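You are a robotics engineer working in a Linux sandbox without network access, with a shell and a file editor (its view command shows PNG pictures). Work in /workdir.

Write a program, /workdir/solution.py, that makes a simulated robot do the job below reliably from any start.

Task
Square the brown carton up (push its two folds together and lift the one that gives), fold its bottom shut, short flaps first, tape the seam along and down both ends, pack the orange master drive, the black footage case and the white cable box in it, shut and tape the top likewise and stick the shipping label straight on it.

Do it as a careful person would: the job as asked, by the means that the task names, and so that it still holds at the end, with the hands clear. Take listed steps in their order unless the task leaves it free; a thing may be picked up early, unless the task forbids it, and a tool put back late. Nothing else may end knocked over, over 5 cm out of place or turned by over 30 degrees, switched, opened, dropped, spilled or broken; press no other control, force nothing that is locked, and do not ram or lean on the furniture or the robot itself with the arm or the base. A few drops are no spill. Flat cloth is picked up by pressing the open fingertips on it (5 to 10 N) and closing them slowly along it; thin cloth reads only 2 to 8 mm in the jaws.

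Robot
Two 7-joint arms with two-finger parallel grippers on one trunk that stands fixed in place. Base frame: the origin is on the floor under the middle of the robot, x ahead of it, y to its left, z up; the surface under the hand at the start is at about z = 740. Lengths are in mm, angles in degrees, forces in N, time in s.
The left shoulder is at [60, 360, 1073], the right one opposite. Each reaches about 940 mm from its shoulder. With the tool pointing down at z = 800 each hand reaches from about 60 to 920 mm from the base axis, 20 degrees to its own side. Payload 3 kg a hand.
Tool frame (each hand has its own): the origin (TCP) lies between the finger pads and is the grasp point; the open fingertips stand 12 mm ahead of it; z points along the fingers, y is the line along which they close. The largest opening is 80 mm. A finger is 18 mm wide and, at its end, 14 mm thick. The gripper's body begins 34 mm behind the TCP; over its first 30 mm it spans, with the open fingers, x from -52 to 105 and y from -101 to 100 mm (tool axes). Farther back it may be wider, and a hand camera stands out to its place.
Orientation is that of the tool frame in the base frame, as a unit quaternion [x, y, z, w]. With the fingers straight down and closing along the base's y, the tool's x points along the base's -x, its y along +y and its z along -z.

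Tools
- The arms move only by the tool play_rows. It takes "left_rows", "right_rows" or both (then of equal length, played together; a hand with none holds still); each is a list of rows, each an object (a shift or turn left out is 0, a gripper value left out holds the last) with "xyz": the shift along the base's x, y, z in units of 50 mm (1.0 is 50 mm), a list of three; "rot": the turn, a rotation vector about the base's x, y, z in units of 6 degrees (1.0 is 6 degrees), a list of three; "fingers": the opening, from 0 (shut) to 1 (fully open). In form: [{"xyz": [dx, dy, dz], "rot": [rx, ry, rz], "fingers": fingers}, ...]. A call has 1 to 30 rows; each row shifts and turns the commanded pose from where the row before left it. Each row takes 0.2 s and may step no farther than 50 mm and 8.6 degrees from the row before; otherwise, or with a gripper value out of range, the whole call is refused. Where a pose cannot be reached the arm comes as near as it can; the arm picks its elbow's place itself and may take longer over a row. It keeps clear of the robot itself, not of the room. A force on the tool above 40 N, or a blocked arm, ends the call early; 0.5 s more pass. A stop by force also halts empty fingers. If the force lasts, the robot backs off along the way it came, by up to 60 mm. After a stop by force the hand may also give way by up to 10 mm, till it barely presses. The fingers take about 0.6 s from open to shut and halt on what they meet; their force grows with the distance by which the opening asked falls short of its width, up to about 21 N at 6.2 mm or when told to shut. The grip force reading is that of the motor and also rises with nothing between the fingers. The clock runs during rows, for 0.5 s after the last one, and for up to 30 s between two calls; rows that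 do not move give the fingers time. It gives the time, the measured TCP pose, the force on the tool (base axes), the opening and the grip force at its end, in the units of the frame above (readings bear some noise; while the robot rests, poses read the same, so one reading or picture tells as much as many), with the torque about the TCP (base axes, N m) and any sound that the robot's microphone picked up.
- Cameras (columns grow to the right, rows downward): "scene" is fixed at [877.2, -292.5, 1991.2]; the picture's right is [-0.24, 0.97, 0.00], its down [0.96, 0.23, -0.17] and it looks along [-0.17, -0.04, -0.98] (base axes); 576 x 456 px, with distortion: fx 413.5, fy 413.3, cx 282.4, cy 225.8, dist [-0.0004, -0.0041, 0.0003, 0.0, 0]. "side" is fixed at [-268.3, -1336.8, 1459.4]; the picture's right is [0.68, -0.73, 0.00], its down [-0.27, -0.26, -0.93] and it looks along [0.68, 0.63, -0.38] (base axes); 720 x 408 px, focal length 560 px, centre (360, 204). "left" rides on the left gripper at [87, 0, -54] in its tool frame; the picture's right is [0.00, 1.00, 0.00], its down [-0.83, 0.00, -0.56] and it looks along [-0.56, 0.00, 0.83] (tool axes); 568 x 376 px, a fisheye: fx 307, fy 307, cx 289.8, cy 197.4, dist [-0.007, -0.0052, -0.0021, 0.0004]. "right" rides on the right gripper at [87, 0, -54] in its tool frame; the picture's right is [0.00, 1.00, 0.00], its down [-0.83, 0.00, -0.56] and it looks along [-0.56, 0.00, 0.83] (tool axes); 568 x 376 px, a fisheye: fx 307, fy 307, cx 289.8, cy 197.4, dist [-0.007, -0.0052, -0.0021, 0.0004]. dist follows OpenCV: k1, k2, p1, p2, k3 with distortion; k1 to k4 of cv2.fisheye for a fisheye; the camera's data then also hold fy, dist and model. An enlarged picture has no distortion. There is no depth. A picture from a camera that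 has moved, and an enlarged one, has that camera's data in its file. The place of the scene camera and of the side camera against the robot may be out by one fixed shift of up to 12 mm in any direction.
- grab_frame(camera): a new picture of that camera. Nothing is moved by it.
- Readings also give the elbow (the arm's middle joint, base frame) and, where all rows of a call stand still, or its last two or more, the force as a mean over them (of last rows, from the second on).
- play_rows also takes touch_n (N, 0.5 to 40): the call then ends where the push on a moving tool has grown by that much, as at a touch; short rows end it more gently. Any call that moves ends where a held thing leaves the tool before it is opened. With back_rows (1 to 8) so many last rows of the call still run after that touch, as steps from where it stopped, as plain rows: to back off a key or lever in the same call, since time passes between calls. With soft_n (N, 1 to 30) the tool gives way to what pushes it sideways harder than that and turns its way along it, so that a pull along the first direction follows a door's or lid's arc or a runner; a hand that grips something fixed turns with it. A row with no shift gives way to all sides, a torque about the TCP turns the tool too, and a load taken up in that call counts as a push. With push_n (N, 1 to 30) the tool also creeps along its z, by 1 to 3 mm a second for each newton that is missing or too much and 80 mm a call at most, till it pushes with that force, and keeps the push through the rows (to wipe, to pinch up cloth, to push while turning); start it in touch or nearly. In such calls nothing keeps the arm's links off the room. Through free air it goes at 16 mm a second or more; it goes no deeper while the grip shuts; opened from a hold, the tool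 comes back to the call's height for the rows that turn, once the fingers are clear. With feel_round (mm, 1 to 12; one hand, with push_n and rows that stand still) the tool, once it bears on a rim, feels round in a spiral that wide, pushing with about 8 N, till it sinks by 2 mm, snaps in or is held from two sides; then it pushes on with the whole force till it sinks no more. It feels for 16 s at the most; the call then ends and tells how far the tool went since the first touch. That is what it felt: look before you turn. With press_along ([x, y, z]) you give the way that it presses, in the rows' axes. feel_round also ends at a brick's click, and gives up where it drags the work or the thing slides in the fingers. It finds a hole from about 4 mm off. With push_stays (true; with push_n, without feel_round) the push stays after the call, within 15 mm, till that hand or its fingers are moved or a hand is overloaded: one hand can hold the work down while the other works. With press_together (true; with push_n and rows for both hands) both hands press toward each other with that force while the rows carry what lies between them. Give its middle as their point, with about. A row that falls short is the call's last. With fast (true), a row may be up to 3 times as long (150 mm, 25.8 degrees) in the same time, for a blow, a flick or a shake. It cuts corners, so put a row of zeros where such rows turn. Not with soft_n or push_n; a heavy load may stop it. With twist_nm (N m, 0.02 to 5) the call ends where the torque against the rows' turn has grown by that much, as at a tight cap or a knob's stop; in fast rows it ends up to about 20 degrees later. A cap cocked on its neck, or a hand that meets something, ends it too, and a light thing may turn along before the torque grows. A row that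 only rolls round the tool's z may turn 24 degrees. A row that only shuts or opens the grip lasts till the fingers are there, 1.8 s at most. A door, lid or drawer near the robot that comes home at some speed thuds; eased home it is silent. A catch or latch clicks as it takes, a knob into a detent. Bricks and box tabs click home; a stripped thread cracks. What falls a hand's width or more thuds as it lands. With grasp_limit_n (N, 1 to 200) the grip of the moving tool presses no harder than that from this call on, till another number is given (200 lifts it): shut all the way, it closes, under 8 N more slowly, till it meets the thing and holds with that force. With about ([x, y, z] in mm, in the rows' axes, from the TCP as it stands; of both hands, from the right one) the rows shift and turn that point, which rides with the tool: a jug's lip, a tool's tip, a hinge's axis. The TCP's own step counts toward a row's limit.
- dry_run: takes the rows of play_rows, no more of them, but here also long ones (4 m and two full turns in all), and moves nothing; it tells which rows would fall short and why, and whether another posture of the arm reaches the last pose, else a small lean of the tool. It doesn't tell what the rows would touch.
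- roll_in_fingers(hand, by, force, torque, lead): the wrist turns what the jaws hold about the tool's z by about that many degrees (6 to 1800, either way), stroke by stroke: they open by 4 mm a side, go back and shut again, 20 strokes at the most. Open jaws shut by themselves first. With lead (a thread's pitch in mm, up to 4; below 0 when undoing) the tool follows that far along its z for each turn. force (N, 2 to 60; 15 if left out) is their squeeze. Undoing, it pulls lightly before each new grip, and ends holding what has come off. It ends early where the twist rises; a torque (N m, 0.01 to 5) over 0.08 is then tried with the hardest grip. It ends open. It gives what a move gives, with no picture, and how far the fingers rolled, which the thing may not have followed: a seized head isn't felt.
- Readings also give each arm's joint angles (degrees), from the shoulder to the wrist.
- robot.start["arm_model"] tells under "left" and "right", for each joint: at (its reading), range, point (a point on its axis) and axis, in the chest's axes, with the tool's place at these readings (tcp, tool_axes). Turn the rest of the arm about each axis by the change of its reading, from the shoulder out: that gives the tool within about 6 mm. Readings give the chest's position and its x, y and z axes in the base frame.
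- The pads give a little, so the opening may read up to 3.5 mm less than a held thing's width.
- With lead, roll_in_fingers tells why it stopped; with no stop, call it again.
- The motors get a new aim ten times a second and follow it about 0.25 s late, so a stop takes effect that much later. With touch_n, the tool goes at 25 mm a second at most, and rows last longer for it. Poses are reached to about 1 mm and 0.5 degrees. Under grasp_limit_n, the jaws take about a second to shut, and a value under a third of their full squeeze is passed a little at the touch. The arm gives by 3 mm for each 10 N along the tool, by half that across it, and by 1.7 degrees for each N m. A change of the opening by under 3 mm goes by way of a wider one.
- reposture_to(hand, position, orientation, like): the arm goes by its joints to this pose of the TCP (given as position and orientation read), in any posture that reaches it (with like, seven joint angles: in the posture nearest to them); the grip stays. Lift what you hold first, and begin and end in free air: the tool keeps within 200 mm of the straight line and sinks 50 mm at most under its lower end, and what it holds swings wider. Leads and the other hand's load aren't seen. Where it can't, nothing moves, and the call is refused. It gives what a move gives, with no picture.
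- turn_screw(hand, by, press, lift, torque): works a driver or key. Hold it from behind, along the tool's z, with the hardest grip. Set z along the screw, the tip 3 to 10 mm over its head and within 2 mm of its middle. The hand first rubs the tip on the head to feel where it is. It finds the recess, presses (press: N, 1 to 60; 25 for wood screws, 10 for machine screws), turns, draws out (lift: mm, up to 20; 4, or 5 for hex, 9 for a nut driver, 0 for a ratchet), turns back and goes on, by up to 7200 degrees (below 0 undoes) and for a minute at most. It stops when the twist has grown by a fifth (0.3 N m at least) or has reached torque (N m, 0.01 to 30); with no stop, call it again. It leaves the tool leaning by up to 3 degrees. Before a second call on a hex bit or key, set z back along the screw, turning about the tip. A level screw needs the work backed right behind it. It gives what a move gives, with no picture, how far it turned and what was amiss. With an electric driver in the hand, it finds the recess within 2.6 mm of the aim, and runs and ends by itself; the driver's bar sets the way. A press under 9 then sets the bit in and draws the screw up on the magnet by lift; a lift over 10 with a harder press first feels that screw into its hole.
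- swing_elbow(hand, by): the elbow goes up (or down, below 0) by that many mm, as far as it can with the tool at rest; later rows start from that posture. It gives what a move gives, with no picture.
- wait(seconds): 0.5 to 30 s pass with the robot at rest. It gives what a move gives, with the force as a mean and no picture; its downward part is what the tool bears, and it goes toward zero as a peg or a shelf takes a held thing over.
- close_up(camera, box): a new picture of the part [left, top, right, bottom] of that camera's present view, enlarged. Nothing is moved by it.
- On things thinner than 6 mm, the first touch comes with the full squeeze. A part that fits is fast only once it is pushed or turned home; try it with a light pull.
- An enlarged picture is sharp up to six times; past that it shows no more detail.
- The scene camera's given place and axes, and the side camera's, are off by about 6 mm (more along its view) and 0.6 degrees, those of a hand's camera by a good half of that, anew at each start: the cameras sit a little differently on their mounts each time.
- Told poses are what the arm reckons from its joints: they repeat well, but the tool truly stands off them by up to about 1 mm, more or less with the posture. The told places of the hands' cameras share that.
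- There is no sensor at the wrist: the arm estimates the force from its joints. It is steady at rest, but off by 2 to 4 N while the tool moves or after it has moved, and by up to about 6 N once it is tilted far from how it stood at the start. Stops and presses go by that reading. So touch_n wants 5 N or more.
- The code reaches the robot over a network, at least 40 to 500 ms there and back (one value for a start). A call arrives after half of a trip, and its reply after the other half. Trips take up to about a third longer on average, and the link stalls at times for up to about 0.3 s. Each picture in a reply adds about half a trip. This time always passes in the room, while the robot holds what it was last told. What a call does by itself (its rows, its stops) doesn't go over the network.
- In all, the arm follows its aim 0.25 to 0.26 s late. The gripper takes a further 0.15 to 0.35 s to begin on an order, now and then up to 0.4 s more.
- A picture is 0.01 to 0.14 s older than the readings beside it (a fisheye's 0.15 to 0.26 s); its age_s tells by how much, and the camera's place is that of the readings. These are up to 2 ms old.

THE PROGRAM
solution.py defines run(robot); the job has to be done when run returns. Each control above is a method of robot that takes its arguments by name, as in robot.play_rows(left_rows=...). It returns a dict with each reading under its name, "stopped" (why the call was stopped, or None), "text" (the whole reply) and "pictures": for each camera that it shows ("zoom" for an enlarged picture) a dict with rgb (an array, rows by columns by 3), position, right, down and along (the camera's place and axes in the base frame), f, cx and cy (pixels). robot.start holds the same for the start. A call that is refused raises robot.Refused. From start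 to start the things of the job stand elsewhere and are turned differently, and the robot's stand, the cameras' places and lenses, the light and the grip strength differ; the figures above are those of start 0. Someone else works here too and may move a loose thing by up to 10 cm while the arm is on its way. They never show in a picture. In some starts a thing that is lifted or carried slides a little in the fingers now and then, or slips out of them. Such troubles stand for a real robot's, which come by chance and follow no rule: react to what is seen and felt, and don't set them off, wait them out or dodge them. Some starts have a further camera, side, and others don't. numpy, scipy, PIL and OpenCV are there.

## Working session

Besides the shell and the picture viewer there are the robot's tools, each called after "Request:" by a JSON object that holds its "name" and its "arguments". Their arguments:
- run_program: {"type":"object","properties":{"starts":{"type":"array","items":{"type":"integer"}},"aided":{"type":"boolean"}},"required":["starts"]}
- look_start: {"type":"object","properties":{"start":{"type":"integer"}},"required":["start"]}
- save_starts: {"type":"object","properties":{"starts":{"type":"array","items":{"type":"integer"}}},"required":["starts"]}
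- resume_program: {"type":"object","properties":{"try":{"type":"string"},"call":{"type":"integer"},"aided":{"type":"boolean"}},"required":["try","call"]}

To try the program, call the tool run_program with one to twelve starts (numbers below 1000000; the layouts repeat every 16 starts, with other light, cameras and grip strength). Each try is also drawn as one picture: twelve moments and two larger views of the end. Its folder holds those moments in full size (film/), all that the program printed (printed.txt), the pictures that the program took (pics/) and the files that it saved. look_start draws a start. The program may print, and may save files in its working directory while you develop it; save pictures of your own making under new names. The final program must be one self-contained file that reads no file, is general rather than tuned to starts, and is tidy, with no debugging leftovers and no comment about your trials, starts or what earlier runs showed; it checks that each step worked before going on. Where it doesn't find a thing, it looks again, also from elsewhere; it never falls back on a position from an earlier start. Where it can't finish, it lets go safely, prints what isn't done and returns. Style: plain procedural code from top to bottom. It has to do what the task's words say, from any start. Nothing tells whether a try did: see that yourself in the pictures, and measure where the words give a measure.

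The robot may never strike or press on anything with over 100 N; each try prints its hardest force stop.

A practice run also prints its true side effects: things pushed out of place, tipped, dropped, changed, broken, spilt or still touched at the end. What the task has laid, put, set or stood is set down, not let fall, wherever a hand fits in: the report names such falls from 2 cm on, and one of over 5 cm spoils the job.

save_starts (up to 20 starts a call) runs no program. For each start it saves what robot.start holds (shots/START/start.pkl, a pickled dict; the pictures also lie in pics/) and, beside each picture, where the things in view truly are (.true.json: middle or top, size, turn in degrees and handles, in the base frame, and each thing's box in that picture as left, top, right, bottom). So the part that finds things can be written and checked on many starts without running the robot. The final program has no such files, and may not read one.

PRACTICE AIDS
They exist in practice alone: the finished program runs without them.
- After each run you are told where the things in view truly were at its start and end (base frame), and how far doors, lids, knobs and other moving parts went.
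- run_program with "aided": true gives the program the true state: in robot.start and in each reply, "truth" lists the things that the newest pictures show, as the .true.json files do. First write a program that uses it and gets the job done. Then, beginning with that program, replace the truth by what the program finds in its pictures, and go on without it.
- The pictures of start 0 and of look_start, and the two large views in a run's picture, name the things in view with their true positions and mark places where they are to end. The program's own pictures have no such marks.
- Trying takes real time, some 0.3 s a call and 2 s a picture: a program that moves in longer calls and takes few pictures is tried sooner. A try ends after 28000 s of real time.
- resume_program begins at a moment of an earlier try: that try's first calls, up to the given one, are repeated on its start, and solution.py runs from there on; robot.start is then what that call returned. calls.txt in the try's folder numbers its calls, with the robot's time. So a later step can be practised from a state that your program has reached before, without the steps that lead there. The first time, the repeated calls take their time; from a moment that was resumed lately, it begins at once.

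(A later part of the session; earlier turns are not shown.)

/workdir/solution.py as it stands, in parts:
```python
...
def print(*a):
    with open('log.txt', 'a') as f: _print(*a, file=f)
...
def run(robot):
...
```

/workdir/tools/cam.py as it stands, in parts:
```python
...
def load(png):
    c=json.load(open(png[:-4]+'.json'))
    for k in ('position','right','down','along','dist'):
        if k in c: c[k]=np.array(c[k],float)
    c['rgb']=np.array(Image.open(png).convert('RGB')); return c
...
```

```bash
cd /workdir; for n in 013 014 015 016 020; do echo "=== $n"; python3 - <<E
s=open('runs/${n}_start2/solution.py').read()
i=s.rfind("with open('log.txt'")
print(s[i+60:])
E
cat runs/${n}_start2/log.txt | cut -c1-200; done
```

```text
=== 013
 return S['truth']['brown carton right wall']['now']
def run(robot):
    init(robot); t0=time.time()
    x=555.; yl=-65.; yr=-475.; w=20
    RL = rot(X,-8)@rot(Z,-90)@DOWN
    RR = rot(X,12)@DOWN
    hook=lambda P:(np.asarray(P,float)-RR@V(0,-w/2,12),RR)
    path([{'left':tip((x,yl+14,860),RL),'right':hook((x,yr-7,860))}],grip={'left':0,'right':w},step=40); show('above')
    path([{'left':tip((x,yl+14,752),RL),'right':hook((x,yr-7,760))}],step=12); show('low')
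    for h in HANDS:
        by(h,(0,0,-15),touch_n=5,step=2); show('touch',[h])
        by(h,(0,0,1 if h=='left' else 0.5))
    print(cmd('right')[0]+RR@V(0,-w/2,12))
    path([{'left':(cmd('left')[0]+V(0,-5,0),None),'right':(cmd('right')[0]+V(0,7,0),None)}],step=2); show('in',parts='rw')
    for i in range(4):
        path([{'left':(cmd('left')[0]+V(0,-2.5,0),None),'right':(cmd('right')[0]+V(0,2,0.3),None)}],step=1); show('push',parts='rw')
    p0=cmd('right')[0]; pl=cmd('left')[0]; a0=np.radians(2)
    def at(a,rel,pre=0):
        a_=np.radians(a); r=170-pre
        return p0+V(0,170*np.cos(a0)-r*np.cos(a_)-rel,r*np.sin(a_)-170*np.sin(a0))
    for a,rel in ((4,0),(6,1),(10,3),(16,5),(25,7),(40,8),(55,8)):
        path([{'right':(at(a,rel),None),'left':(pl+V(0,rel,0),None)}],step=4); show(f'a{a}',parts='rw')
    zoom('side',(580,-330,830),130)
    t=cmd('left')[0]+RL@V(-9,0,12); R2=rot(X,-20)@rot(Z,-90)@DOWN
    sh=V(0,-40,0); p0=p0+sh
    path([{'left':(cmd('left')[0]+sh,None),'right':(at(55,8),None)}],step=5); show('shift',parts='rw')
    go('left',t+sh+V(0,0,3)-R2@V(-9,0,12),R2,turn=2); show('tilt',parts='rw')
    for a,pre in ((62,0),(68,1),(68,3),(68,5),(68,7)):
        go('right',at(a,8,pre),step=4); show(f'a{a} {pre}',parts='rw')
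    zoom('side',(580,-330,830),130)
    for i in range(3): by('left',(0,4,0),step=2); show('leave',parts='rw')
    print(time.time()-t0, p0)

[1] above |l 555,-50,872 F0,0,0 |r 555,-476,873 F-2,3,-0 o20.1
[2] low |l 554,-50,764 F0,1,1 |r 555,-476,774 F-0,2,0 o20.1
   STOP row 5 (left hand): the force on the tool passed its limit at 40 
[3] touch |l 556,-49,758 F1,2,1 o13.9
   STOP row 8 (right hand): the force on the tool changed by as much as 
[5] touch |r 556,-476,762 F-1,2,2 o20.1
[ 555.7 -482.9  748.6]
[7] in |l 555,-54,759 F1,1,-0 |r 556,-468,762 F-1,-0,1 o20.1 C 580,-184,750 y-90 t2 rw=2 
[8] push |l 555,-56,759 F1,4,0 |r 555,-467,762 F-1,-2,1 o20.5 C 580,-185,749 y-90 t2 rw=2 
[9] push |l 555,-56,758 d-0.6,2.9,-1.1 F1,9,-0 |r 555,-467,763 d-0.5,-2.1,0.1 F-1,-7,0 o21.1 C 581,-185,749 y-90 t2 rw=2 
[10] push |l 555,-56,758 d-0.6,5.0,-1.3 F-0,13,1 |r 556,-467,764 d-0.2,-4.0,0.3 F-2,-10,0 o21.7 C 581,-185,749 y-90 t2 rw=2 
[11] push |l 556,-57,758 d0.3,7.3,-1.2 F0,17,2 |r 555,-466,764 d-0.3,-5.9,0.7 F-2,-14,0 o22.3 C 581,-186,749 y-90 t2 rw=2 
[12] a4 |l 556,-57,758 d0.3,7.3,-1.3 F0,17,2 |r 555,-466,770 d-0.6,-6.1,0.5 F-2,-14,-0 o22.0 C 581,-186,749 y-90 t2 rw=4 
[13] a6 |l 556,-57,758 d0.3,6.3,-1.2 F1,15,1 |r 555,-466,776 d-0.5,-5.4,0.7 F-2,-12,-0 o22.0 C 581,-186,749 y-90 t2 rw=6 
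[14] a10 |l 556,-56,758 d0.1,4.5,-1.2 F1,11,1 |r 555,-465,788 d-0.5,-3.9,0.9 F-2,-9,0 o21.4 C 581,-186,749 y-90 t2 rw=10 
[15] a16 |l 555,-56,758 d-0.5,3.4,-1.2 F1,10,1 |r 555,-462,805 d-0.5,-2.5,0.7 F-0,-6,-0 o21.1 C 581,-185,751 y-90 t1 rw=14 
[16] a25 |l 555,-54,758 d-1.0,3.3,-1.3 F0,9,-1 |r 556,-455,831 d0.1,-2.8,1.4 F-1,-6,-2 o21.1 C 580,-183,755 y-90 t2 rw=18 
[17] a40 |l 555,-54,758 d-0.7,1.8,-1.3 F1,5,-2 |r 556,-430,867 F-1,-4,-0 o20.8 C 581,-184,749 y-90 t2 rw=40 
[18] a55 |l 555,-54,758 d-0.5,2.3,-1.3 F0,5,-0 |r 555,-397,898 F1,-4,2 o20.8 C 581,-184,749 y-90 t2 rw=55 
[20] shift |l 555,-94,758 d-0.9,1.9,-0.9 F1,4,-1 |r 556,-437,899 d0.1,-0.7,1.9 F-1,-1,3 o20.8 C 581,-225,749 y-90 t2 rw=56 
[21] tilt |l 555,-93,760 F1,4,-0 |r 556,-437,898 d0.1,-0.6,1.5 F-1,-1,3 o20.8 C 581,-224,751 y-90 t3 rw=56 
[22] a62 0 |l 555,-93,759 F0,4,-0 |r 555,-420,909 d-0.5,-1.6,1.4 F-2,-4,2 o20.8 C 580,-224,751 y-90 t3 rw=63 
[23] a68 1 |l 555,-92,759 d-0.8,1.4,-0.6 F1,4,-1 |r 556,-404,917 d0.0,-1.9,2.8 F-2,-5,6 o20.8 C 581,-223,751 y-90 t3 rw=69 
[24] a68 3 |l 555,-92,759 d-0.9,1.4,-0.6 F1,5,-1 |r 556,-404,917 d0.3,-2.2,4.7 F-4,-6,10 o20.8 C 581,-223,751 y-90 t3 rw=69 
[25] a68 5 |l 555,-92,759 d-0.9,1.5,-0.7 F1,5,-1 |r 556,-403,917 d0.5,-2.9,6.4 F-4,-7,12 o20.8 C 581,-223,751 y-90 t3 rw=69 
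[26] a68 7 |l 555,-92,759 d-0.6,1.8,-0.6 F1,5,-1 |r 556,-404,917 d0.4,-3.8,8.1 F-5,-9,16 o20.8 C 581,-223,751 y-90 t3 rw=69 
[28] leave |l 555,-90,759 F1,4,-1 |r 557,-403,916 d1.0,-3.5,7.1 F-2,-7,14 o20.8 C 581,-220,751 y-90 t3 rw=68 
[29] leave |l 555,-85,759 F0,4,-0 |r 556,-402,914 d0.4,-2.5,5.4 F-1,-6,12 o20.8 C 581,-216,751 y-90 t3 rw=66 
[30] leave |l 554,-82,759 F1,3,-0 |r 556,-402,913 d0.1,-2.2,4.2 F-0,-5,10 o20.8 C 580,-213,751 y-90 t3 rw=65 
55.02842140197754 [ 555.7 -500.6  763.6]
=== 014
: return V(0,np.cos(np.radians(a)),np.sin(np.radians(a)))
def run(robot):
    init(robot,20); t0=time.time()
    pl,RL=cmd('left'); pr,RR=cmd('right'); eL=V(-9,0,11); eR=V(0,-10,8)
    CL=pl+RL@eL-240*cs(1.6); CR=pr+RR@eR-170*cs(180-54.4)
    def st(sh,al,be,tl,pre=0):
        R1=rot(X,-tl)@rot(Z,-90)@DOWN; R2=rot(X,10+be)@DOWN
        return {'left':(CL+sh*Y+240*cs(be)-R1@eL,R1),'right':(CR+sh*Y+(170-pre)*cs(180-al)-R2@eR,R2)}
    for s in ((-90,56,2,15),(-90,62,6,25),(-90,72,10,36),(-90,82,12,44),(-90,88,12,46),(-90,88,12,46,2)):
        path([st(*s)],step=5,turn=2); show(str(s),parts='rw')
    zoom('side',(580,-330,850),170)
    go('left',*st(-90,88,8,42)['left'],step=4); show('low',parts='rw')
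    by('left',(0,15,0),step=2); show('leave',parts='rw')
    by('left',(0,120,160)); show('leave',parts='rw')
    for al in (90,100,110):
        go('right',*st(-90,al,0,0,1)['right'],step=5); show(f'al {al}','r',parts='rw')
    for al in (100,90,85):
        go('right',*st(-90,al,0,0,1)['right'],step=5); show(f'al {al}','r',parts='rw')
    for k in range(3): by('right',(0,-15,5),step=3); show('off','r',parts='rw')
    wait(5); carton()
    zoom('side',(580,-330,850),170); carton()
    print(time.time()-t0, CR)

[22] (-90, 56, 2, 15) |l 555,-183,758 F1,4,-1 |r 555,-523,901 F-1,-0,2 o20.5 C 580,-314,750 y-90 t2 rw=57 
[23] (-90, 62, 6, 25) |l 555,-182,773 F1,4,0 |r 555,-508,911 F-0,-2,-0 o20.8 C 581,-313,759 y-90 t6 rw=67 
[24] (-90, 72, 10, 36) |l 555,-184,787 F0,5,0 |r 555,-482,923 F-2,-2,4 o20.8 C 580,-314,767 y-90 t10 rw=81 
[25] (-90, 82, 12, 44) |l 555,-186,794 F2,4,-1 |r 555,-453,931 F-2,-1,5 o20.1 C 581,-315,771 y-90 t12 rw=93 
[26] (-90, 88, 12, 46) |l 555,-185,792 F1,2,-1 |r 556,-436,933 d-0.2,-0.3,1.6 F-0,-1,7 o20.1 C 581,-315,770 y-90 t12 rw=99 
[27] (-90, 88, 12, 46, 2) |l 555,-185,792 F2,2,-0 |r 556,-436,933 d0.0,-0.2,3.5 F-2,-1,11 o20.1 C 581,-315,770 y-90 t12 rw=99 
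[29] low |l 555,-183,777 F0,4,-0 |r 556,-436,933 d0.1,-0.1,3.5 F-1,0,11 o20.1 C 581,-313,762 y-90 t8 rw=95 
[30] leave |l 555,-168,777 F0,2,1 |r 556,-436,933 d0.2,-0.1,3.5 F-1,1,11 o20.1 C 581,-312,746 y-90 t0 rw=87 
[31] leave |l 555,-48,937 F1,2,1 |r 556,-436,933 d0.2,0.1,3.5 F1,1,10 o20.1 C 581,-312,746 y-90 t0 rw=87 
[32] al 90 |r 556,-428,931 d0.2,0.1,2.0 F1,-2,8 o20.1 C 581,-312,746 y-90 t0 rw=89 
[33] al 100 |r 556,-398,930 d0.3,0.8,3.3 F-1,1,10 o20.1 C 581,-312,746 y-90 t0 rw=99 
[34] al 110 |r 556,-368,923 d0.1,1.5,4.1 F-2,2,12 o19.8 C 581,-312,746 y-90 t0 rw=109 
[35] al 100 |r 556,-397,930 d0.2,1.2,3.1 F-0,2,8 o20.1 C 581,-312,746 y-90 t0 rw=99 
[36] al 90 |r 556,-427,931 d0.2,0.5,2.2 F-2,2,7 o20.1 C 581,-312,746 y-90 t0 rw=89 
[37] al 85 |r 556,-442,930 d0.3,0.4,2.0 F-1,2,7 o20.1 C 581,-312,746 y-90 t0 rw=84 
[38] off |r 556,-458,932 d-0.1,-0.3,-1.4 F-1,3,0 o20.1 C 581,-309,746 y-90 t0 rw=50 
[39] off |r 556,-472,936 d-0.2,0.5,-2.0 F-1,1,-0 o20.1 C 581,-309,746 y-90 t0 rw=43 
[40] off |r 556,-487,942 d-0.1,0.4,-1.9 F-2,1,1 o20.1 C 581,-309,746 y-90 t0 rw=43 
     C 581,-309,746 y-90 t0 bbf=0 btf=0 bw=137 lbf=0 lw=43 rbf=0 rtf=-0 rw=43 
     C 581,-309,746 y-90 t0 bbf=0 btf=0 bw=137 lbf=0 lw=43 rbf=0 rtf=-0 rw=43 
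46.22195529937744 [ 555.7 -346.2  750.6]
=== 015
: return V(0,np.cos(np.radians(a)),np.sin(np.radians(a)))
def run(robot):
    init(robot,34); t0=time.time()
    eR=V(0,-10,8); CR=V(555.7,-346.2-90,750.6)
    def st(al,pre=0,ln=10):
        R2=rot(X,ln)@DOWN
        return (CR+(170-pre)*cs(180-al)-R2@eR,R2)
    for al in (120,130,140,150):
        go('right',*st(al,1),step=5); camera('side'); grab('side'); show(f'al {al}','r',parts='rw')
    for al in (140,130,120,110,100,90,80,70):
        go('right',*st(al,-1),step=5); show(f'al {al}','r',parts='rw')
    for k in range(2): by('right',(0,-15,5),step=3); show('off','r',parts='rw')
    wait(5); carton()
    zoom('side',(580,-330,850),170); carton()

[37] al 120 |r 555,-343,904 d-0.4,0.1,-2.9 F1,1,5 o20.1 C 581,-326,746 y-90 t0 rw=124 
[39] al 130 |r 555,-320,885 d-0.7,-1.4,-4.6 F-0,1,2 o20.1 C 580,-326,746 y-90 t0 rw=134 
   STOP row 6 (right hand): the force on the tool passed its limit at 43
[41] al 140 |r 560,-306,884 F0,2,3 o24.2 C 585,-315,746 y-90 t0 rw=135 
   STOP row 6 (right hand): the force on the tool passed its limit at 45
[43] al 150 |r 562,-303,883 F1,0,1 o21.4 C 587,-308,746 y-90 t0 rw=135 
[44] al 140 |r 560,-301,882 d4.5,-4.2,11.7 e0.8 F5,-7,22 o21.7 C 587,-306,746 y-90 t0 rw=135 
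[45] al 130 |r 556,-318,891 F-1,2,-1 o21.1 C 582,-311,746 y-90 t0 rw=130 
[46] al 120 |r 556,-343,908 F-1,2,2 o21.4 C 583,-312,746 y-90 t0 rw=120 
[47] al 110 |r 556,-370,921 F-2,2,1 o21.1 C 583,-313,746 y-90 t0 rw=110 
[48] al 100 |r 556,-398,928 F-1,3,2 o21.4 C 583,-313,746 y-90 t0 rw=100 
[49] al 90 |r 556,-428,931 F-0,3,3 o21.4 C 584,-313,746 y-90 t0 rw=90 
[50] al 80 |r 556,-457,929 F1,3,2 o21.1 C 584,-313,746 y-90 t0 rw=80 
[51] al 70 |r 556,-486,922 F0,2,3 o21.1 C 584,-313,746 y-90 t0 rw=70 
[52] off |r 556,-501,925 F-1,2,-1 o21.1 C 584,-313,746 y-90 t0 rw=70 
[53] off |r 556,-516,930 F-2,2,-0 o21.1 C 584,-313,746 y-90 t0 rw=70 
     C 584,-313,746 y-90 t0 bbf=0 btf=0 bw=110 lbf=0 ltf=0 lw=70 rbf=0 rtf=0 rw=70 
     C 584,-313,746 y-90 t0 bbf=0 btf=0 bw=110 lbf=0 ltf=0 lw=70 rbf=0 rtf=0 rw=70 
=== 016
ft':1,'right':-1}
def run(robot):
    init(robot,55); t0=time.time()
    c0=V(584,-342,830)
    def st(c,phi,out,a0=-45,up=30):
        return {h:(c+rot(Y,phi)@V(0,s*(138.3+out),up),rot(Y,a0+phi)@rot(X,-65*s)@rot(Z,90*s)@DOWN) for h,s in SIDE.items()}
    by('right',(0,-20,120)); by('left',(0,60,120))
    w=st(c0+V(0,0,190),0,60)
    repost('right',*w['right'],like=[-12,30,-17,110,60,92,-10]); repost('left',*w['left'],like=[25,35,10,100,90,45,5]); show('re'); print(S['r']['left_joint angles'],S['r']['right_joint angles'])
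    path([st(c0,0,40)]); show('beside')
    for o in (10,3,0,-2,-3):
        path([st(c0,0,o)],step=4); grab('side'); show(f'o {o}',parts='rw')
    path([st(c0+V(0,0,40),0,-3)],step=10); show('lift',parts='rw')
    path([st(c0+V(0,0,100),45,-3)],step=10,turn=4); show('45',parts='rw'); zoom('side',(580,-330,900),220)
    path([st(c0+V(10,40,70),90,-3)],step=10,turn=4); show('90',parts='rw')
    for z in (56,52,50):
        path([st(c0+V(10,40,z),90,-3)],step=4); show('down',parts='rw ftf btf ltf rtf')
    path([st(c0+V(10,40,50),90,30)],step=4); show('rel',parts='')
    zoom('side',(580,-330,900),220); carton(); print(S['r']['left_joint angles'],S['r']['right_joint angles'])

[60] re |l 584,-144,1050 F1,3,0 |r 584,-540,1050 F-6,4,-0 o21.1
[16.9, 22.5, 27.4, 106.6, 115.9, 26.8, -6.3] [-19.7, 19.0, -21.6, 111.1, 67.9, 99.1, -2.9]
[61] beside |l 584,-164,859 F1,3,1 |r 584,-521,860 F-7,5,2 o21.1
[63] o 10 |l 584,-194,859 F1,2,1 |r 584,-490,860 F-6,2,1 o21.1 C 584,-313,746 y-90 t0 rw=74 
[65] o 3 |l 583,-201,860 F1,3,1 |r 584,-484,860 F-5,2,2 o21.4 C 583,-313,746 y-90 t0 rw=76 
[67] o 0 |l 584,-202,860 d0.4,2.2,-0.2 F1,8,1 |r 584,-483,860 d0.4,-2.8,0.3 F-6,-1,2 o21.4 C 584,-314,746 y-90 t0 rw=76 
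[69] o -2 |l 585,-202,860 d0.6,3.2,-0.4 F0,10,2 |r 584,-483,860 d0.0,-4.4,0.4 F-4,-4,3 o21.4 C 584,-314,746 y-90 t0 rw=76 
[71] o -3 |l 585,-202,860 d0.6,4.3,-0.3 F0,12,2 |r 584,-482,860 d0.2,-4.9,0.5 F-5,-5,3 o21.4 C 584,-314,746 y-90 t0 rw=77 
[72] lift |l 585,-204,899 d0.7,2.2,-0.8 F2,8,-1 |r 584,-481,900 d-0.5,-3.6,0.0 F-5,-2,-1 o21.4 C 584,-342,782 y-90 t0 rw=90 
[73] 45 |l 607,-204,951 d1.9,2.4,-0.5 F1,9,-0 |r 606,-481,952 d0.3,-3.3,0.8 F-5,-2,-0 o21.4 C 525,-343,866 y-91 t44 rw=91 
[75] 90 |l 626,-165,900 d1.6,2.1,-0.4 F0,8,1 |r 624,-441,901 d0.2,-3.7,0.6 F-3,-3,2 o21.1 C 508,-302,893 y-91 t87 rw=91 
[76] down |l 626,-165,886 d2.1,1.7,-0.3 F2,8,2 |r 625,-441,886 d1.2,-3.8,0.0 F-3,-2,3 o21.1 C 508,-303,880 y-91 t87 btf=0 ltf=0 rtf=0 rw=91 
[77] down |l 626,-165,881 d2.0,1.9,-0.6 F2,8,2 |r 625,-442,882 d0.9,-4.2,-0.2 F-3,-2,2 o21.4 C 508,-302,880 y-91 t89 btf=0 ltf=0 rtf=0 rw=91 
[78] down |l 626,-165,880 d2.1,2.0,0.5 F1,8,4 |r 625,-441,881 d0.6,-3.8,0.8 F-3,-1,4 o21.1 C 508,-302,880 y-91 t90 btf=0 ltf=0 rtf=0 rw=91 
[79] rel |l 625,-135,880 F0,4,1 |r 625,-471,880 F-4,5,2 o21.1 C 507,-302,880 y-91 t90 btf=0 bw=90 lbf=0 ltf=0 lw=90 rbf=0 rtf=0 rw=90 
     C 507,-302,880 y-91 t90 btf=0 bw=90 lbf=0 ltf=0 lw=90 rbf=0 rtf=0 rw=90 
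[15.1, 53.8, 18.8, 82.1, 71.0, 61.9, 98.5] [-14.0, 54.2, -18.8, 77.6, 55.7, 115.4, 76.8]
=== 020
ft':1,'right':-1}
def short(h,c0,a,r=50,ln=15,off=0,o=80):
    s=SIDE[h]; R=rot(X,-ln*s)@DOWN; t=np.radians(a)
    n=V(0,s*np.cos(t),np.sin(t))
    P=c0+V(29,s*(120-r*np.sin(t)),r*np.cos(t))+n*(3.6+off)
    e=min((V(0,-s*(o/2+k),12) for k in (0,14)),key=lambda e:n@(R@e))
    return (P-R@e,R)
def lg(h,c0,a,r=45,ln=30,off=0):
    s=SIDE[h]; R=rot(X,-ln*s)@rot(Z,-90*s)@DOWN; t=np.radians(a)
    n=V(0,s*np.cos(t),np.sin(t))
    P=c0+V(0,s*(85-r*np.sin(t)),r*np.cos(t))+n*(3.6+off)
    sup=max(-n@(R@V(x,0,0)) for x in(-9,9))
    return (P+n*sup-R@V(0,0,12),R)
def run(robot):
    init(robot,83); t0=time.time()
    c0=V(594,-303,927)
    path([{h:short(h,c0,0,62,off=15) for h in HANDS}],grip={'left':80,'right':80})
    path([{h:short(h,c0,a,r,off=-2) for h in HANDS} for a,r in ((0,62),(20,62),(40,62),(60,62),(74,62),(90,50),(110,50),(125,50))],step=8); zoom('side',(580,-330,900),220); show('125',parts='rw lbf rbf btf')
    for o in (50,35,26,20):
        path([{h:(None,None) for h in HANDS}],grip={'left':o,'right':o}); show(f'o{o}',parts='rw lbf rbf'); grab('right'); carton('lbf rbf')
    zoom('side',(580,-330,900),220)
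    path([{h:(None,None) for h in HANDS}],grip={'left':80,'right':80})
    path([{h:short(h,c0,a,50) for h in HANDS} for a in (110,90,80)],step=8)
    path([{h:(cmd(h)[0]+V(0,SIDE[h]*20,130),None) for h in HANDS}]); by('left',(0,150,30)); grab('scene'); show('back',parts='rw lbf rbf btf')
    c=V(595,-303,0); R=rot(Z,-91)@DOWN; p=c+V(-87,1.5,996)
    go('right',p+V(0,0,80),R,grip=50); go('right',p); fingers('right',0); show('pinch','r','rw')
    c2=V(620,-290,0)
    path([{'right':(c+(c2-c)*k/6+rot(Z,91*k/6)@(p-c)+V(0,0,1),rot(Z,91*k/6)@R)} for k in range(1,7)],step=15)
    fingers('right',50); by('right',(0,0,60)); grab('scene'); show('rel','r','rw fbf lbf rbf')
    c0=V(620,-290,931)
    path([{h:(lg(h,c0,0,65,30,25)[0]+V(0,0,80),lg(h,c0,0)[1]) for h in HANDS},{h:lg(h,c0,0,65,30,25) for h in HANDS}],grip={'left':80,'right':80}); show('at')
    r=path([{h:lg(h,c0,a,65,30,-3) for h in HANDS} for a in (0,20,40)],step=6); zoom('side',(580,-330,900),220); show('40',parts='rw fbf bbf lbf rbf')
    if r['stopped']: return
    for a,r in ((60,60),(80,60),(90,60),(100,60),(110,60),(120,55),(130,50)):
        r=path([{h:lg(h,c0,a,r,30,-3) for h in HANDS}],step=4); grab('side'); show(f'{a}',parts='rw lbf rbf fbf bbf')
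        if r['stopped'] or force('left')[2]>18: break
    zoom('side',(580,-330,900),220)
    path([{h:lg(h,c0,b,60,30,0) for h in HANDS} for b in range(a-10,20,-20)],step=6)
    path([{h:(cmd(h)[0]+V(0,SIDE[h]*100,80),None) for h in HANDS}]); zoom('scene',(620,-290,900),200); zoom('side',(580,-330,900),220); carton()

[87] 125 |l 623,-185,904 d-0.1,-1.9,2.9 F0,-0,4 |r 623,-422,902 F-2,3,4 C 507,-302,880 y-91 t90 btf=0 lbf=121 rbf=122 rw=90 
[88] o50 |l 622,-185,903 d-1.1,-1.9,2.0 F-0,-3,3 o50.5 |r 623,-420,901 d-0.2,2.8,0.1 F-1,5,2 o50.5 C 507,-301,880 y-91 t90 lbf=135 rbf=137 rw=90 
     C 507,-302,880 y-91 t90 lbf=135 rbf=137 
[90] o35 |l 622,-186,902 d-1.2,-2.9,0.7 F0,-3,2 o36.0 |r 623,-420,900 d-0.3,2.8,-0.4 F-1,5,1 o35.0 C 507,-301,880 y-91 t90 lbf=143 rbf=147 rw=90 
     C 507,-301,880 y-91 t90 lbf=143 rbf=147 
[92] o26 |l 622,-186,901 d-1.2,-3.2,0.3 F1,-3,1 o26.4 |r 622,-420,900 d-0.7,2.8,-0.8 F-1,5,1 o26.7 C 506,-301,880 y-91 t90 lbf=150 rbf=153 rw=90 
     C 506,-301,880 y-91 t90 lbf=150 rbf=153 
[94] o20 |l 622,-186,900 d-0.9,-2.4,-0.4 F0,-3,0 o20.1 |r 623,-420,900 d-0.4,2.7,-1.0 F-1,5,-0 o20.1 C 507,-302,881 y-91 t90 lbf=156 rbf=157 rw=90 
     C 507,-302,881 y-91 t90 lbf=156 rbf=157 
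[101] back |l 623,-21,1101 F1,1,0 |r 623,-436,1070 F-1,1,1 C 507,-300,880 y-91 t90 btf=0 lbf=90 rbf=91 rw=90 
[104] pinch |r 507,-301,995 F1,1,-0 o3.1 C 507,-300,880 y-91 t90 rw=90 
[108] rel |r 619,-377,1057 F-0,1,-0 o49.6 C 617,-378,880 y0 t90 fbf=-0 lbf=90 rbf=91 rw=88 
[109] at |l 619,-163,1007 F0,1,1 |r 619,-417,1005 d-0.8,0.6,-1.5 F-2,3,1
[111] 40 |l 621,-236,995 d1.1,2.5,1.2 F2,8,1 |r 620,-345,993 d-0.1,-3.0,-0.6 F-2,-7,1 C 618,-374,880 y0 t90 bbf=42 fbf=39 lbf=90 rbf=91 rw=88 
[113] 60 |l 621,-251,977 d0.6,-0.2,5.4 F2,3,6 |r 620,-329,974 d-0.1,0.6,1.7 F-4,2,9 o79.4 C 618,-374,880 y0 t90 bbf=60 fbf=60 lbf=90 rbf=91 rw=88 
[115] 80 |l 620,-258,960 d0.2,-0.3,4.8 F2,2,8 |r 620,-322,958 d-0.2,0.8,2.1 F-1,2,9 C 618,-374,880 y0 t90 bbf=78 fbf=79 lbf=90 rbf=91 rw=88 
[117] 90 |l 620,-259,951 d0.3,-0.2,4.1 F-0,2,6 o79.4 |r 620,-320,948 d-0.2,0.5,1.3 F-3,2,8 C 618,-374,880 y0 t90 bbf=88 fbf=90 lbf=90 rbf=91 rw=88 
[119] 100 |l 620,-260,948 d0.2,-0.7,10.3 F0,2,14 o79.4 |r 620,-321,947 d-0.2,-0.4,9.9 F-5,2,25 C 618,-374,880 y0 t90 bbf=90 fbf=90 lbf=90 rbf=91 rw=88 
   STOP row 3 (right hand): the force on the tool passed its limit at 44
[121] 110 |l 622,-261,949 F1,4,4 |r 621,-322,948 F-3,2,5 C 619,-375,880 y0 t90 bbf=89 fbf=90 lbf=90 rbf=91 rw=88 
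     C 618,-373,880 y0 t90 bbf=50 btf=1 bw=92 fbf=51 ftf=0 lbf=90 lw=88 rbf=91 rw=88 
```

```bash
cd /workdir; cat tools/kin.py tools/cam.py; python3 - <<E
import pickle
d=pickle.load(open('runs/029_start0/data.pkl','rb'))
print(d.keys())
for t in (d['truth'].values() if isinstance(d['truth'],dict) else d['truth']): print(t)
E
```

```text
import numpy as np, pickle
from scipy.spatial.transform import Rotation as Rot
from scipy.optimize import least_squares
np.set_printoptions(precision=0, suppress=True, linewidth=200)
M=pickle.load(open('/workdir/shots/0/start.pkl','rb'))['arm_model']
X,Y,Z=np.eye(3); DOWN=np.diag([-1.,1,-1])
def V(*a): return np.array(a,float)
def unit(v): v=np.asarray(v,float); return v/np.linalg.norm(v)
def rot(a,deg):
    a=unit(a); t=np.radians(deg); K=np.array([[0,-a[2],a[1]],[a[2],0,-a[0]],[-a[1],a[0],0]])
    return np.eye(3)+np.sin(t)*K+(1-np.cos(t))*K@K
def frame(z,x):
    z=unit(z); x=np.asarray(x,float); x=unit(x-z*(x@z)); return np.column_stack([x,np.cross(z,x),z])
A={h:{k:np.array(v,float) for k,v in M[h].items()} for h in M}
def fk(h,q,full=False):
    m=A[h]; R=np.eye(3); t=V(0,0,1073); P=[];W=[]
    for i in range(7):
        P.append(R@m['point'][i]+t); W.append(R@m['axis'][i])
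        Ri=rot(m['axis'][i],q[i]-m['at'][i]); t=t+R@(m['point'][i]-Ri@m['point'][i]); R=R@Ri
    p=R@m['tcp']+t; Rt=R@m['tool_axes'].T
    return (p,Rt,np.array(P),np.array(W)) if full else (p,Rt)
def margin(h,q):
    r=A[h]['range']; return float(np.min(np.minimum(q-r[:,0],r[:,1]-q)))
def ik(h,p,R,q0,centre=0.0,it=60):
    q=np.array(q0,float); r=A[h]['range']; mid=r.mean(1); half=(r[:,1]-r[:,0])/2
    for k in range(it):
        pp,RR,P,W=fk(h,q,True)
        e=np.r_[(p-pp)/300,Rot.from_matrix(R@RR.T).as_rotvec()]
        if np.linalg.norm(e)<1e-4 and (k>it*0.6 or not centre): break
        J=np.vstack([np.cross(W,pp-P).T/300,W.T])
        Ji=J.T@np.linalg.inv(J@J.T+1e-4*np.eye(6)); d=Ji@e
        if centre and k<it*0.6: d+=(np.eye(7)-Ji@J)@(-centre*((q-mid)/half)**5)
        d*=min(1,0.3/max(np.abs(d).max(),1e-9))
        q=np.clip(q+np.degrees(d),r[:,0],r[:,1])
    return q,np.linalg.norm(e)<3e-3
def solutions(h,p,R,n=30,seed=0):
    rs=np.random.RandomState(seed); r=A[h]['range']; out=[]
    for i in range(n):
        q,ok=ik(h,p,R,A[h]['at'] if i==0 else rs.uniform(r[:,0],r[:,1])*[.6,.7,.6,1,1,1,1],centre=0.5,it=100)
        if ok and all(np.abs(q-o).max()>25 for o in out): out.append(q)
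    return sorted(out,key=lambda q:-margin(h,q))
def follow(h,poses,q0,centre=0.15):
    """densely follow poses from q0; gives joint list at the poses and least margin (or None)"""
    q=np.array(q0,float); out=[]; worst=1e9; p0,R0=fk(h,q)
    for p,R in poses:
        w=Rot.from_matrix(R@R0.T).as_rotvec(); n=int(max(np.linalg.norm(p-p0)/25,np.linalg.norm(w)*57.3/6))+1
        for i in range(1,n+1):
            q,ok=ik(h,p0+(p-p0)*i/n,Rot.from_rotvec(w*i/n).as_matrix()@R0,q,centre=centre,it=12)
            if not ok: return out,None
            worst=min(worst,margin(h,q))
        out.append(q); p0,R0=p,R
    return out,worst
import json, numpy as np, cv2
from PIL import Image
np.set_printoptions(precision=1, suppress=True, linewidth=200)
def load(png):
    c=json.load(open(png[:-4]+'.json'))
    for k in ('position','right','down','along','dist'):
        if k in c: c[k]=np.array(c[k],float)
    c['rgb']=np.array(Image.open(png).convert('RGB')); return c
def ray(c,u,v):
    x=(u-c['cx'])/c['f']; y=(v-c['cy'])/c.get('fy',c['f'])
    if c.get('model')=='fisheye':
        r=np.hypot(x,y); t=r; k=c['dist']
        for _ in range(8): t=r/(1+k[0]*t**2+k[1]*t**4+k[2]*t**6+k[3]*t**8)
        s=np.tan(t)/max(r,1e-9); x*=s; y*=s
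    d=c['along']+x*c['right']+y*c['down']; return d/np.linalg.norm(d)
def onplane(c,u,v,val,n=(0,0,1)):
    n=np.array(n,float); d=ray(c,u,v); return c['position']+d*(val-c['position']@n)/(d@n)
def tri(obs):
    A=np.zeros((3,3)); b=np.zeros(3)
    for c,u,v in obs:
        d=ray(c,u,v); M=np.eye(3)-np.outer(d,d); A+=M; b+=M@c['position']
    return np.linalg.solve(A,b)
def project(c,P):
    d=np.asarray(P,float)-c['position']; x,y,z=d@c['right'],d@c['down'],d@c['along']
    if c.get('model')=='fisheye':
        r=np.hypot(x,y)+1e-9; t=np.arctan2(r,z); k=c['dist']; s=t*(1+k[0]*t**2+k[1]*t**4+k[2]*t**6+k[3]*t**8)/r
    else: s=1/z
    return np.stack([c['cx']+c['f']*x*s,c['cy']+c.get('fy',c['f'])*y*s],-1)
def ortho(c,o,eu,ev,w,h,res=1.):
    U,Vv=np.meshgrid(np.arange(int(w/res))*res,np.arange(int(h/res))*res)
    P=np.asarray(o,float)+U[...,None]*np.asarray(eu,float)+Vv[...,None]*np.asarray(ev,float)
    m=project(c,P).astype(np.float32)-0.5
    return cv2.remap(c['rgb'],m[...,0],m[...,1],cv2.INTER_CUBIC)
dict_keys(['pads', 'scene', 'truth', 'zooms', 'items'])
{'name': 'brown carton', 'centre': [622.0, -117.0, 746.0], 'size': [240.0, 101.0, 4.0], 'yaw': -90.0, 'tilt': 0, 'foot_top_z': [744.0, 747.0]}
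{'name': 'orange master drive', 'centre': [541.0, 68.0, 755.0], 'size': [56.0, 105.0, 22.0], 'yaw': -88.0, 'tilt': 0, 'foot_top_z': [744.0, 766.0]}
{'name': 'brown carton inside', 'top': [577.0, -117.0, 832.0], 'size': [228.0, 158.0], 'yaw': -90.0}
{'name': 'black footage case', 'centre': [659.0, 233.0, 756.0], 'size': [50.0, 85.0, 24.0], 'yaw': -94.0, 'tilt': 0, 'foot_top_z': [744.0, 768.0]}
{'name': 'white cable box', 'centre': [515.0, 262.0, 760.0], 'size': [52.0, 110.0, 32.0], 'yaw': 152.0, 'tilt': 0, 'foot_top_z': [744.0, 776.0]}
{'name': 'shipping label', 'centre': [726.0, 109.0, 819.0], 'size': [76.0, 114.0, 0.0], 'yaw': -90.0, 'tilt': 0, 'foot_top_z': [818.0, 820.0]}
{'name': 'brown carton back bottom flap', 'centre': [528.0, -287.0, 756.0], 'handles': [[493.0, -326.0, 756.0]], 'moves': 'turns', 'axis': [0.0, -1.0, 0.0], 'pivot': [571.0, -287.0, 756.0], 'now': 0.0, 'shut_open': [90.0, 0.0]}
{'name': 'brown carton back wall', 'centre': [622.0, -287.0, 756.0], 'moves': 'turns', 'axis': [-1.0, 0.0, 0.0], 'pivot': [622.0, -407.0, 754.0], 'now': 178.0, 'shut_open': [90.0, 0.0]}
{'name': 'brown carton front bottom flap', 'centre': [528.0, -117.0, 746.0], 'handles': [[493.0, -78.0, 746.0]], 'moves': 'turns', 'axis': [0.0, 1.0, 0.0], 'pivot': [571.0, -117.0, 746.0], 'now': 0.0, 'shut_open': [90.0, 0.0]}
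{'name': 'brown carton left bottom flap', 'centre': [532.0, -82.0, 753.0], 'handles': [[497.0, -109.0, 754.0]], 'moves': 'turns', 'axis': [0.0, -1.0, 0.03], 'pivot': [575.0, -82.0, 753.0], 'now': 0.0, 'shut_open': [90.0, 0.0]}
{'name': 'green packing mat', 'centre': [637.0, -202.0, 742.0], 'size': [960.0, 370.0, 4.0], 'yaw': -90.0, 'tilt': 0, 'foot_top_z': [740.0, 744.0]}
{'name': 'brown carton left wall', 'centre': [622.0, -82.0, 753.0], 'moves': 'turns', 'axis': [-1.0, 0.0, 0.0], 'pivot': [622.0, -167.0, 754.0], 'now': 2.0, 'shut_open': [90.0, 0.0]}
{'name': 'brown carton right bottom flap', 'centre': [532.0, -322.0, 749.0], 'handles': [[497.0, -295.0, 748.0]], 'moves': 'turns', 'axis': [0.0, 1.0, -0.03], 'pivot': [575.0, -322.0, 749.0], 'now': -0.0, 'shut_open': [90.0, 0.0]}
{'name': 'brown carton right wall', 'centre': [622.0, -322.0, 749.0], 'moves': 'turns', 'axis': [-1.0, 0.0, 0.0], 'pivot': [622.0, -237.0, 747.0], 'now': 2.0, 'shut_open': [90.0, 0.0]}
{'name': 'brown carton back top flap', 'centre': [716.0, -286.0, 756.0], 'handles': [[751.0, -286.0, 756.0]], 'moves': 'turns', 'axis': [0.0, 1.0, 0.0], 'pivot': [673.0, -286.0, 756.0], 'now': 0.0, 'shut_open': [90.0, 0.0]}
{'name': 'label feeder', 'centre': [752.0, 109.0, 781.0], 'size': [120.0, 118.0, 75.0], 'yaw': -90.0, 'tilt': 0, 'foot_top_z': [744.0, 819.0]}
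```

```bash
cd /workdir; for n in 022 023 024 025 027; do echo "=== $n"; python3 - <<E
s=open('runs/${n}_start2/solution.py').read()
i=s.rfind("def run(robot)")
print(s[i:])
E
cat runs/${n}_start2/log.txt | cut -c1-170; done
```

```text
=== 022
def run(robot):
    init(robot,135); t0=time.time()
    c=V(621,-296.5,934.6); d=rot(Z,2)@-X
    by('left',(0,0,-4))
    go('right',*gpose(c+V(100,-200,0),d,0)); go('right',*gpose(c+V(160,-130,-30),d,0)); go('right',*gpose(c-d*160-55*Z,d,0)); show('at','r'); gun()
    go('right',*gpose(c-d*145-55*Z,d,0)); zoom('right',c+V(123,0,-55),70)
    by('right',(-15,0,0),touch_n=5,step=1.5); show('touch',parts='fbf bbf')
    by('right',(-2,0,0)); zoom('scene',c+V(123,0,-20),90); show('press',parts='fbf bbf')
    for k in range(2): by('right',(0,0,25),step=5); show('up')
    zoom('scene',c+V(123,0,-20),90); zoom('right',c+V(123,0,-20),70); zoom('side',c+V(0,0,20),200); carton('fbf bbf')

   extra {'right hand out of reach, approached as far as the arm can': 'row 11 (row 11: the arm is stretched; short by 10.0 mm and 5.0 degrees)'}
   STOP 
   extra {'right hand out of reach, approached as far as the arm can': 'row 1 (row 1: the arm is stretched; short by 18.0 mm and 5.0 degrees)'}
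   STOP 
   extra {'right hand out of reach, approached as far as the arm can': 'row 2 (row 2: the arm is stretched; short by 25.0 mm and 5.0 degrees)'}
   STOP 
[140] at |r 668,-543,1100 F-2,2,-2 o22.0
     in tool -37,17,-5 T [-0.22, -0.11, -0.05] q -30,60,7,25,30,134,22
[143] touch |l 548,-282,948 d-0.2,0.0,3.9 F0,1,15 o59.5 |r 787,-291,1058 d1.3,-0.8,0.6 e1.1 F1,5,-2 o22.0 C 622,-383,880 y2 t90 bbf=90 fbf=90 
[146] press |l 548,-282,948 d-0.3,0.0,3.9 F-0,2,15 o59.5 |r 785,-291,1059 e1.6 F2,4,-3 o22.0 C 621,-383,880 y2 t90 bbf=90 fbf=90 
   extra {'heard': 'rip'}
[147] up |l 547,-282,947 d-0.6,-0.2,3.7 F-1,2,15 o59.5 |r 785,-291,1083 d1.3,-1.1,0.8 e1.3 F-0,4,-3 o22.0
   extra {'heard': 'rip'}
[148] up |l 547,-282,947 d-0.8,-0.3,3.7 F-1,2,16 o59.5 |r 785,-291,1109 e1.3 F-0,3,-2 o22.0
     C 621,-383,880 y2 t90 bbf=90 fbf=90 
=== 023
def run(robot):
    init(robot,148); t0=time.time()
    c=V(620,-296.5,934.6); d=rot(Z,2)@-X; w=np.cross(d,Z)
    def G(s,z,th): return {'right':gpose(c+d*s+z*Z,d,th)}
    path([G(-127,0,0),G(-124,6,0),G(-117,9.5,0),G(-105,9.5,0)],step=4); show('corner',parts='fbf bbf')
    path([G(-60,9.5,5)],step=6); show('top')
    path([G(-10,9.5,10)],step=6); show('top'); zoom('side',c+V(0,0,20),140); zoom('scene',c+V(60,0,0),110)
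    by('left',(0,0,10),step=3); grab('side'); show('left up',parts='fbf bbf')
    by('left',(0,0,40),step=5); zoom('side',c+V(0,0,20),140); show('left up',parts='fbf bbf')
    RL=rot(Z,2)@rot(X,-45)@rot(Z,-90)@DOWN; p=c+w*68+V(0,0,6.4)-RL@V(0,0,12)
    by('left',(-20,90,0)); go('left',p+V(0,10,25),RL); go('left',p+V(0,0,2),step=6); go('left',p-V(0,0,8),step=3); show('side hold')
    path([G(50,9.5,30)],step=6,turn=3); show('top')
    path([G(115,9,55)],step=6,turn=3); zoom('side',c+V(0,0,20),140); show('top',parts='fbf bbf'); gun()
    path([G(124,8,57),G(130,4,60),G(132,-4,60),G(132,-30,60)],step=4); show('down')
    path([G(132,-60,60)],step=5); zoom('side',c+V(-80,0,0),140); show('down',parts='fbf bbf'); gun()
    for th in (50,42,35,28):
        path([G(132,-60,th)],step=5,turn=2); show(f'tilt {th}')
        if th<45: zoom('side',c+V(-130,0,-40),70)
    path([G(170,-60,28)],step=5); zoom('side',c+V(-80,0,0),140); show('away',parts='fbf bbf')

   extra {'heard': 'rip'}
[150] corner |l 547,-282,948 F-0,1,14 o59.5 |r 759,-291,1122 e1.5 F-4,4,-0 o22.0 C 621,-384,880 y2 t90 bbf=90 fbf=90 
   extra {'heard': 'rip'}
[151] top |l 547,-282,948 F-0,2,15 o59.5 |r 699,-294,1124 e1.7 F-4,5,2 o22.0
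   extra {'heard': 'rip, rip'}
[152] top |l 547,-282,948 F-0,1,15 o59.5 |r 633,-296,1125 e1.7 F-4,4,3 o22.0
[157] left up |l 547,-282,948 d0.0,0.4,-9.8 F1,0,2 o59.5 |r 633,-296,1125 e1.8 F-4,5,4 o22.0 C 621,-383,880 y2 t90 bbf=90 fbf=90 
[159] left up |l 546,-283,986 d-0.9,-0.7,-11.1 F1,2,-0 o59.8 |r 633,-296,1125 e1.8 F-4,5,4 o22.0 C 621,-383,880 y2 t90 bbf=90 fbf=90 
[163] side hold |l 617,-221,947 d-0.4,-0.5,5.9 F-1,3,29 o59.5 |r 633,-296,1125 e1.7 F-4,4,4 o22.0
   extra {'heard': 'rip, rip, rip'}
[164] top |l 617,-220,947 d-0.1,-0.3,5.9 F-2,3,29 o59.5 |r 511,-300,1116 e1.0 F-4,6,6 o22.0
   extra {'heard': 'rip, rip, rip'}
[166] top |l 617,-220,947 d0.1,-0.3,5.9 F-1,2,30 o59.5 |r 378,-305,1074 d-1.5,0.2,-0.3 F-3,4,5 o22.0 C 621,-386,880 y2 t90 bbf=90 fbf=90 
     in tool -37,18,-5 T [-0.32, -0.77, -0.69] q -134,45,106,158,44,76,-1
[167] down |l 618,-220,948 d0.5,-0.2,6.0 F-1,2,31 o59.5 |r 350,-306,1023 d-1.5,0.3,-0.5 e1.8 F-5,5,-1 o22.0
[169] down |l 618,-220,948 d0.6,-0.1,6.0 F-1,2,30 o59.5 |r 350,-306,993 d-1.4,-0.1,-1.3 e1.8 F-4,4,-0 o22.0 C 622,-386,880 y2 t90 bbf=90 fbf=90 
     in tool -36,17,-5 T [-0.41, -0.02, -0.68] q -126,41,90,161,39,73,-16
[170] tilt 50 |l 618,-220,948 d0.7,-0.1,6.0 F-0,3,31 o59.5 |r 374,-305,1015 e1.7 F-6,3,-2 o22.0
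[171] tilt 42 |l 618,-220,948 d0.7,-0.1,6.0 F-0,2,31 o59.5 |r 394,-305,1029 e1.5 F-7,5,-4 o22.0
   extra {'heard': 'snap'}
[173] tilt 35 |l 619,-220,948 d1.3,-0.1,6.1 F2,1,30 o59.5 |r 412,-303,1040 d-2.4,0.3,-0.3 e2.5 F-16,5,3 o22.0
[175] tilt 28 |l 620,-219,948 d2.5,0.7,6.2 F4,1,29 o59.5 |r 431,-302,1050 d-4.2,0.5,1.6 e2.9 F-24,3,16 o22.3
[178] away |l 620,-219,948 d2.7,0.7,6.2 F2,2,31 o59.5 |r 398,-306,1046 d0.6,-1.2,-2.3 e1.7 F-4,5,-2 o22.0 C 627,-385,880 y3 t90 bbf=90 fbf=90 
=== 024
def run(robot):
    init(robot,178); t0=time.time()
    c=V(625,-298,934.6); d=rot(Z,2)@-X
    by('left',(0,30,60)); by('left',(-60,200,60))
    go('right',*gpose(c+d*175+Z*40,d,28)); go('right',*gpose(c+V(-100,-220,30),d,0)); 
    Rg=rot(Z,10)@DOWN; pg=V(570,-631,768)
    repost('right',pg+V(0,0,280),Rg,like=[-17,19,-11,121,6,40,-42]); go('right',pg+V(0,0,15)); go('right',pg+V(0,0,1),step=3); fingers('right',60); by('right',(0,0,260))
    go('right',*eye(c+V(-290,0,70),c+V(-123,0,-30),-Z)); zoom('right',c+V(-123,0,-30),70)
    go('right',V(600,-300,1080),rot(Z,90)@DOWN); go('right',V(780,-290,1000),rot(Z,179)@DOWN); zoom('right',c+V(123,0,-30),70)
    go('right',V(795,-290,890),rot(Z,179)@DOWN); zoom('right',c+V(123,0,-30),70); carton()

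   extra {'right hand out of reach, approached as far as the arm can': "row 23 (row 23: the arm would meet the robot's body; short by 12.0 mm and 5.0 degrees)"}
   STOP 
     C 625,-378,880 y3 t90 bbf=90 btf=2 bw=92 fbf=90 ftf=0 lbf=90 rbf=91 rtf=0 rw=88 
=== 025
def run(robot):
    init(robot,195); t0=time.time()
    c=V(623,-291,934.6)
    by('right',(0,0,150))
    go('right',V(770,-400,1000),rot(Z,130)@DOWN); go('right',V(770,-400,950)); zoom('right',c+V(123,0,-20),45)
    go('right',V(700,-420,1050),rot(Z,90)@DOWN); go('right',V(470,-420,1000),rot(Z,50)@DOWN);go('right',V(470,-410,950)); zoom('right',c+V(-123,0,-20),45)
    go('right',V(450,-300,985),DOWN); zoom('right',c+V(-123,0,-20),55)

=== 027
def run(robot):
    init(robot,0); t0=time.time()
    R=frame(rot(Y,45)@X,Y); p=V(635,40,827)
    go('right',*eye(V(600,-180,900),V(630,40,819),-Z))
    repost('left',p+V(-50,0,80),R,like=[29,35,-1,111,-109,21,41]); go('left',p+V(-30,0,0),grip=24); zoom('right',(640,40,819),70)
    go('left',p,step=6); zoom('left',(640,40,819),50); show('at','l'); lab()
    fingers('left',0); zoom('left',(640,40,819),50); zoom('right',(640,40,819),70); show('shut','l'); lab()
    for k in range(4):
        by('left',(-25,0,8),step=5); zoom('right',(620,40,830),90); show('pull','l'); lab()
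    by('left',(0,0,40),step=5); zoom('right',(600,40,850),90); show('pull','l'); lab()

   extra {'the right wrist leant on something, up to 35 N': ''}
   STOP row 23 (right hand): the arm was blocked (hand on something outs
   extra {'the right wrist leant on something, up to 15 N': ''}
   extra {'the right wrist leant on something, up to 12 N': ''}
[6] at |l 635,40,827 F2,-1,-1 o23.6
     label ([685.0, 40.0, 819.0], -90.0, 0, [818.0, 820.0], None) True
   extra {'the right wrist leant on something, up to 11 N': ''}
[9] shut |l 635,40,838 d0.3,-0.2,11.5 e1.8 F-2,4,20 o2.8
     label ([688.0, 40.0, 829.0], -90.0, 0, [819.0, 839.0], None) True
   extra {'the right wrist leant on something, up to 16 N': ''}
[11] pull |l 610,40,835 F0,0,-0
     label ([649.0, 41.0, 840.0], -90.0, 61, [806.0, 873.0], None) True
   extra {'the right wrist leant on something, up to 13 N': ''}
   STOP row 1 (left hand): the held thing left the tool; the commanded p
[13] pull |l 610,40,835 F-0,-0,-1
     label ([650.0, 41.0, 838.0], -90.0, 60, [805.0, 871.0], None) True
[15] pull |l 585,40,842 F1,-0,-1
     label ([643.0, 41.0, 826.0], -90.0, 11, [813.0, 840.0], None) True
[17] pull |l 560,40,850 F0,1,-0
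     label ([617.0, 41.0, 831.0], -90.0, 7, [815.0, 848.0], None) True
[19] pull |l 560,40,890 F0,0,-0
     label ([612.0, 41.0, 854.0], -90.0, 38, [819.0, 888.0], None) Truecat: runs/025_start2/log.txt: No such file or directory
```

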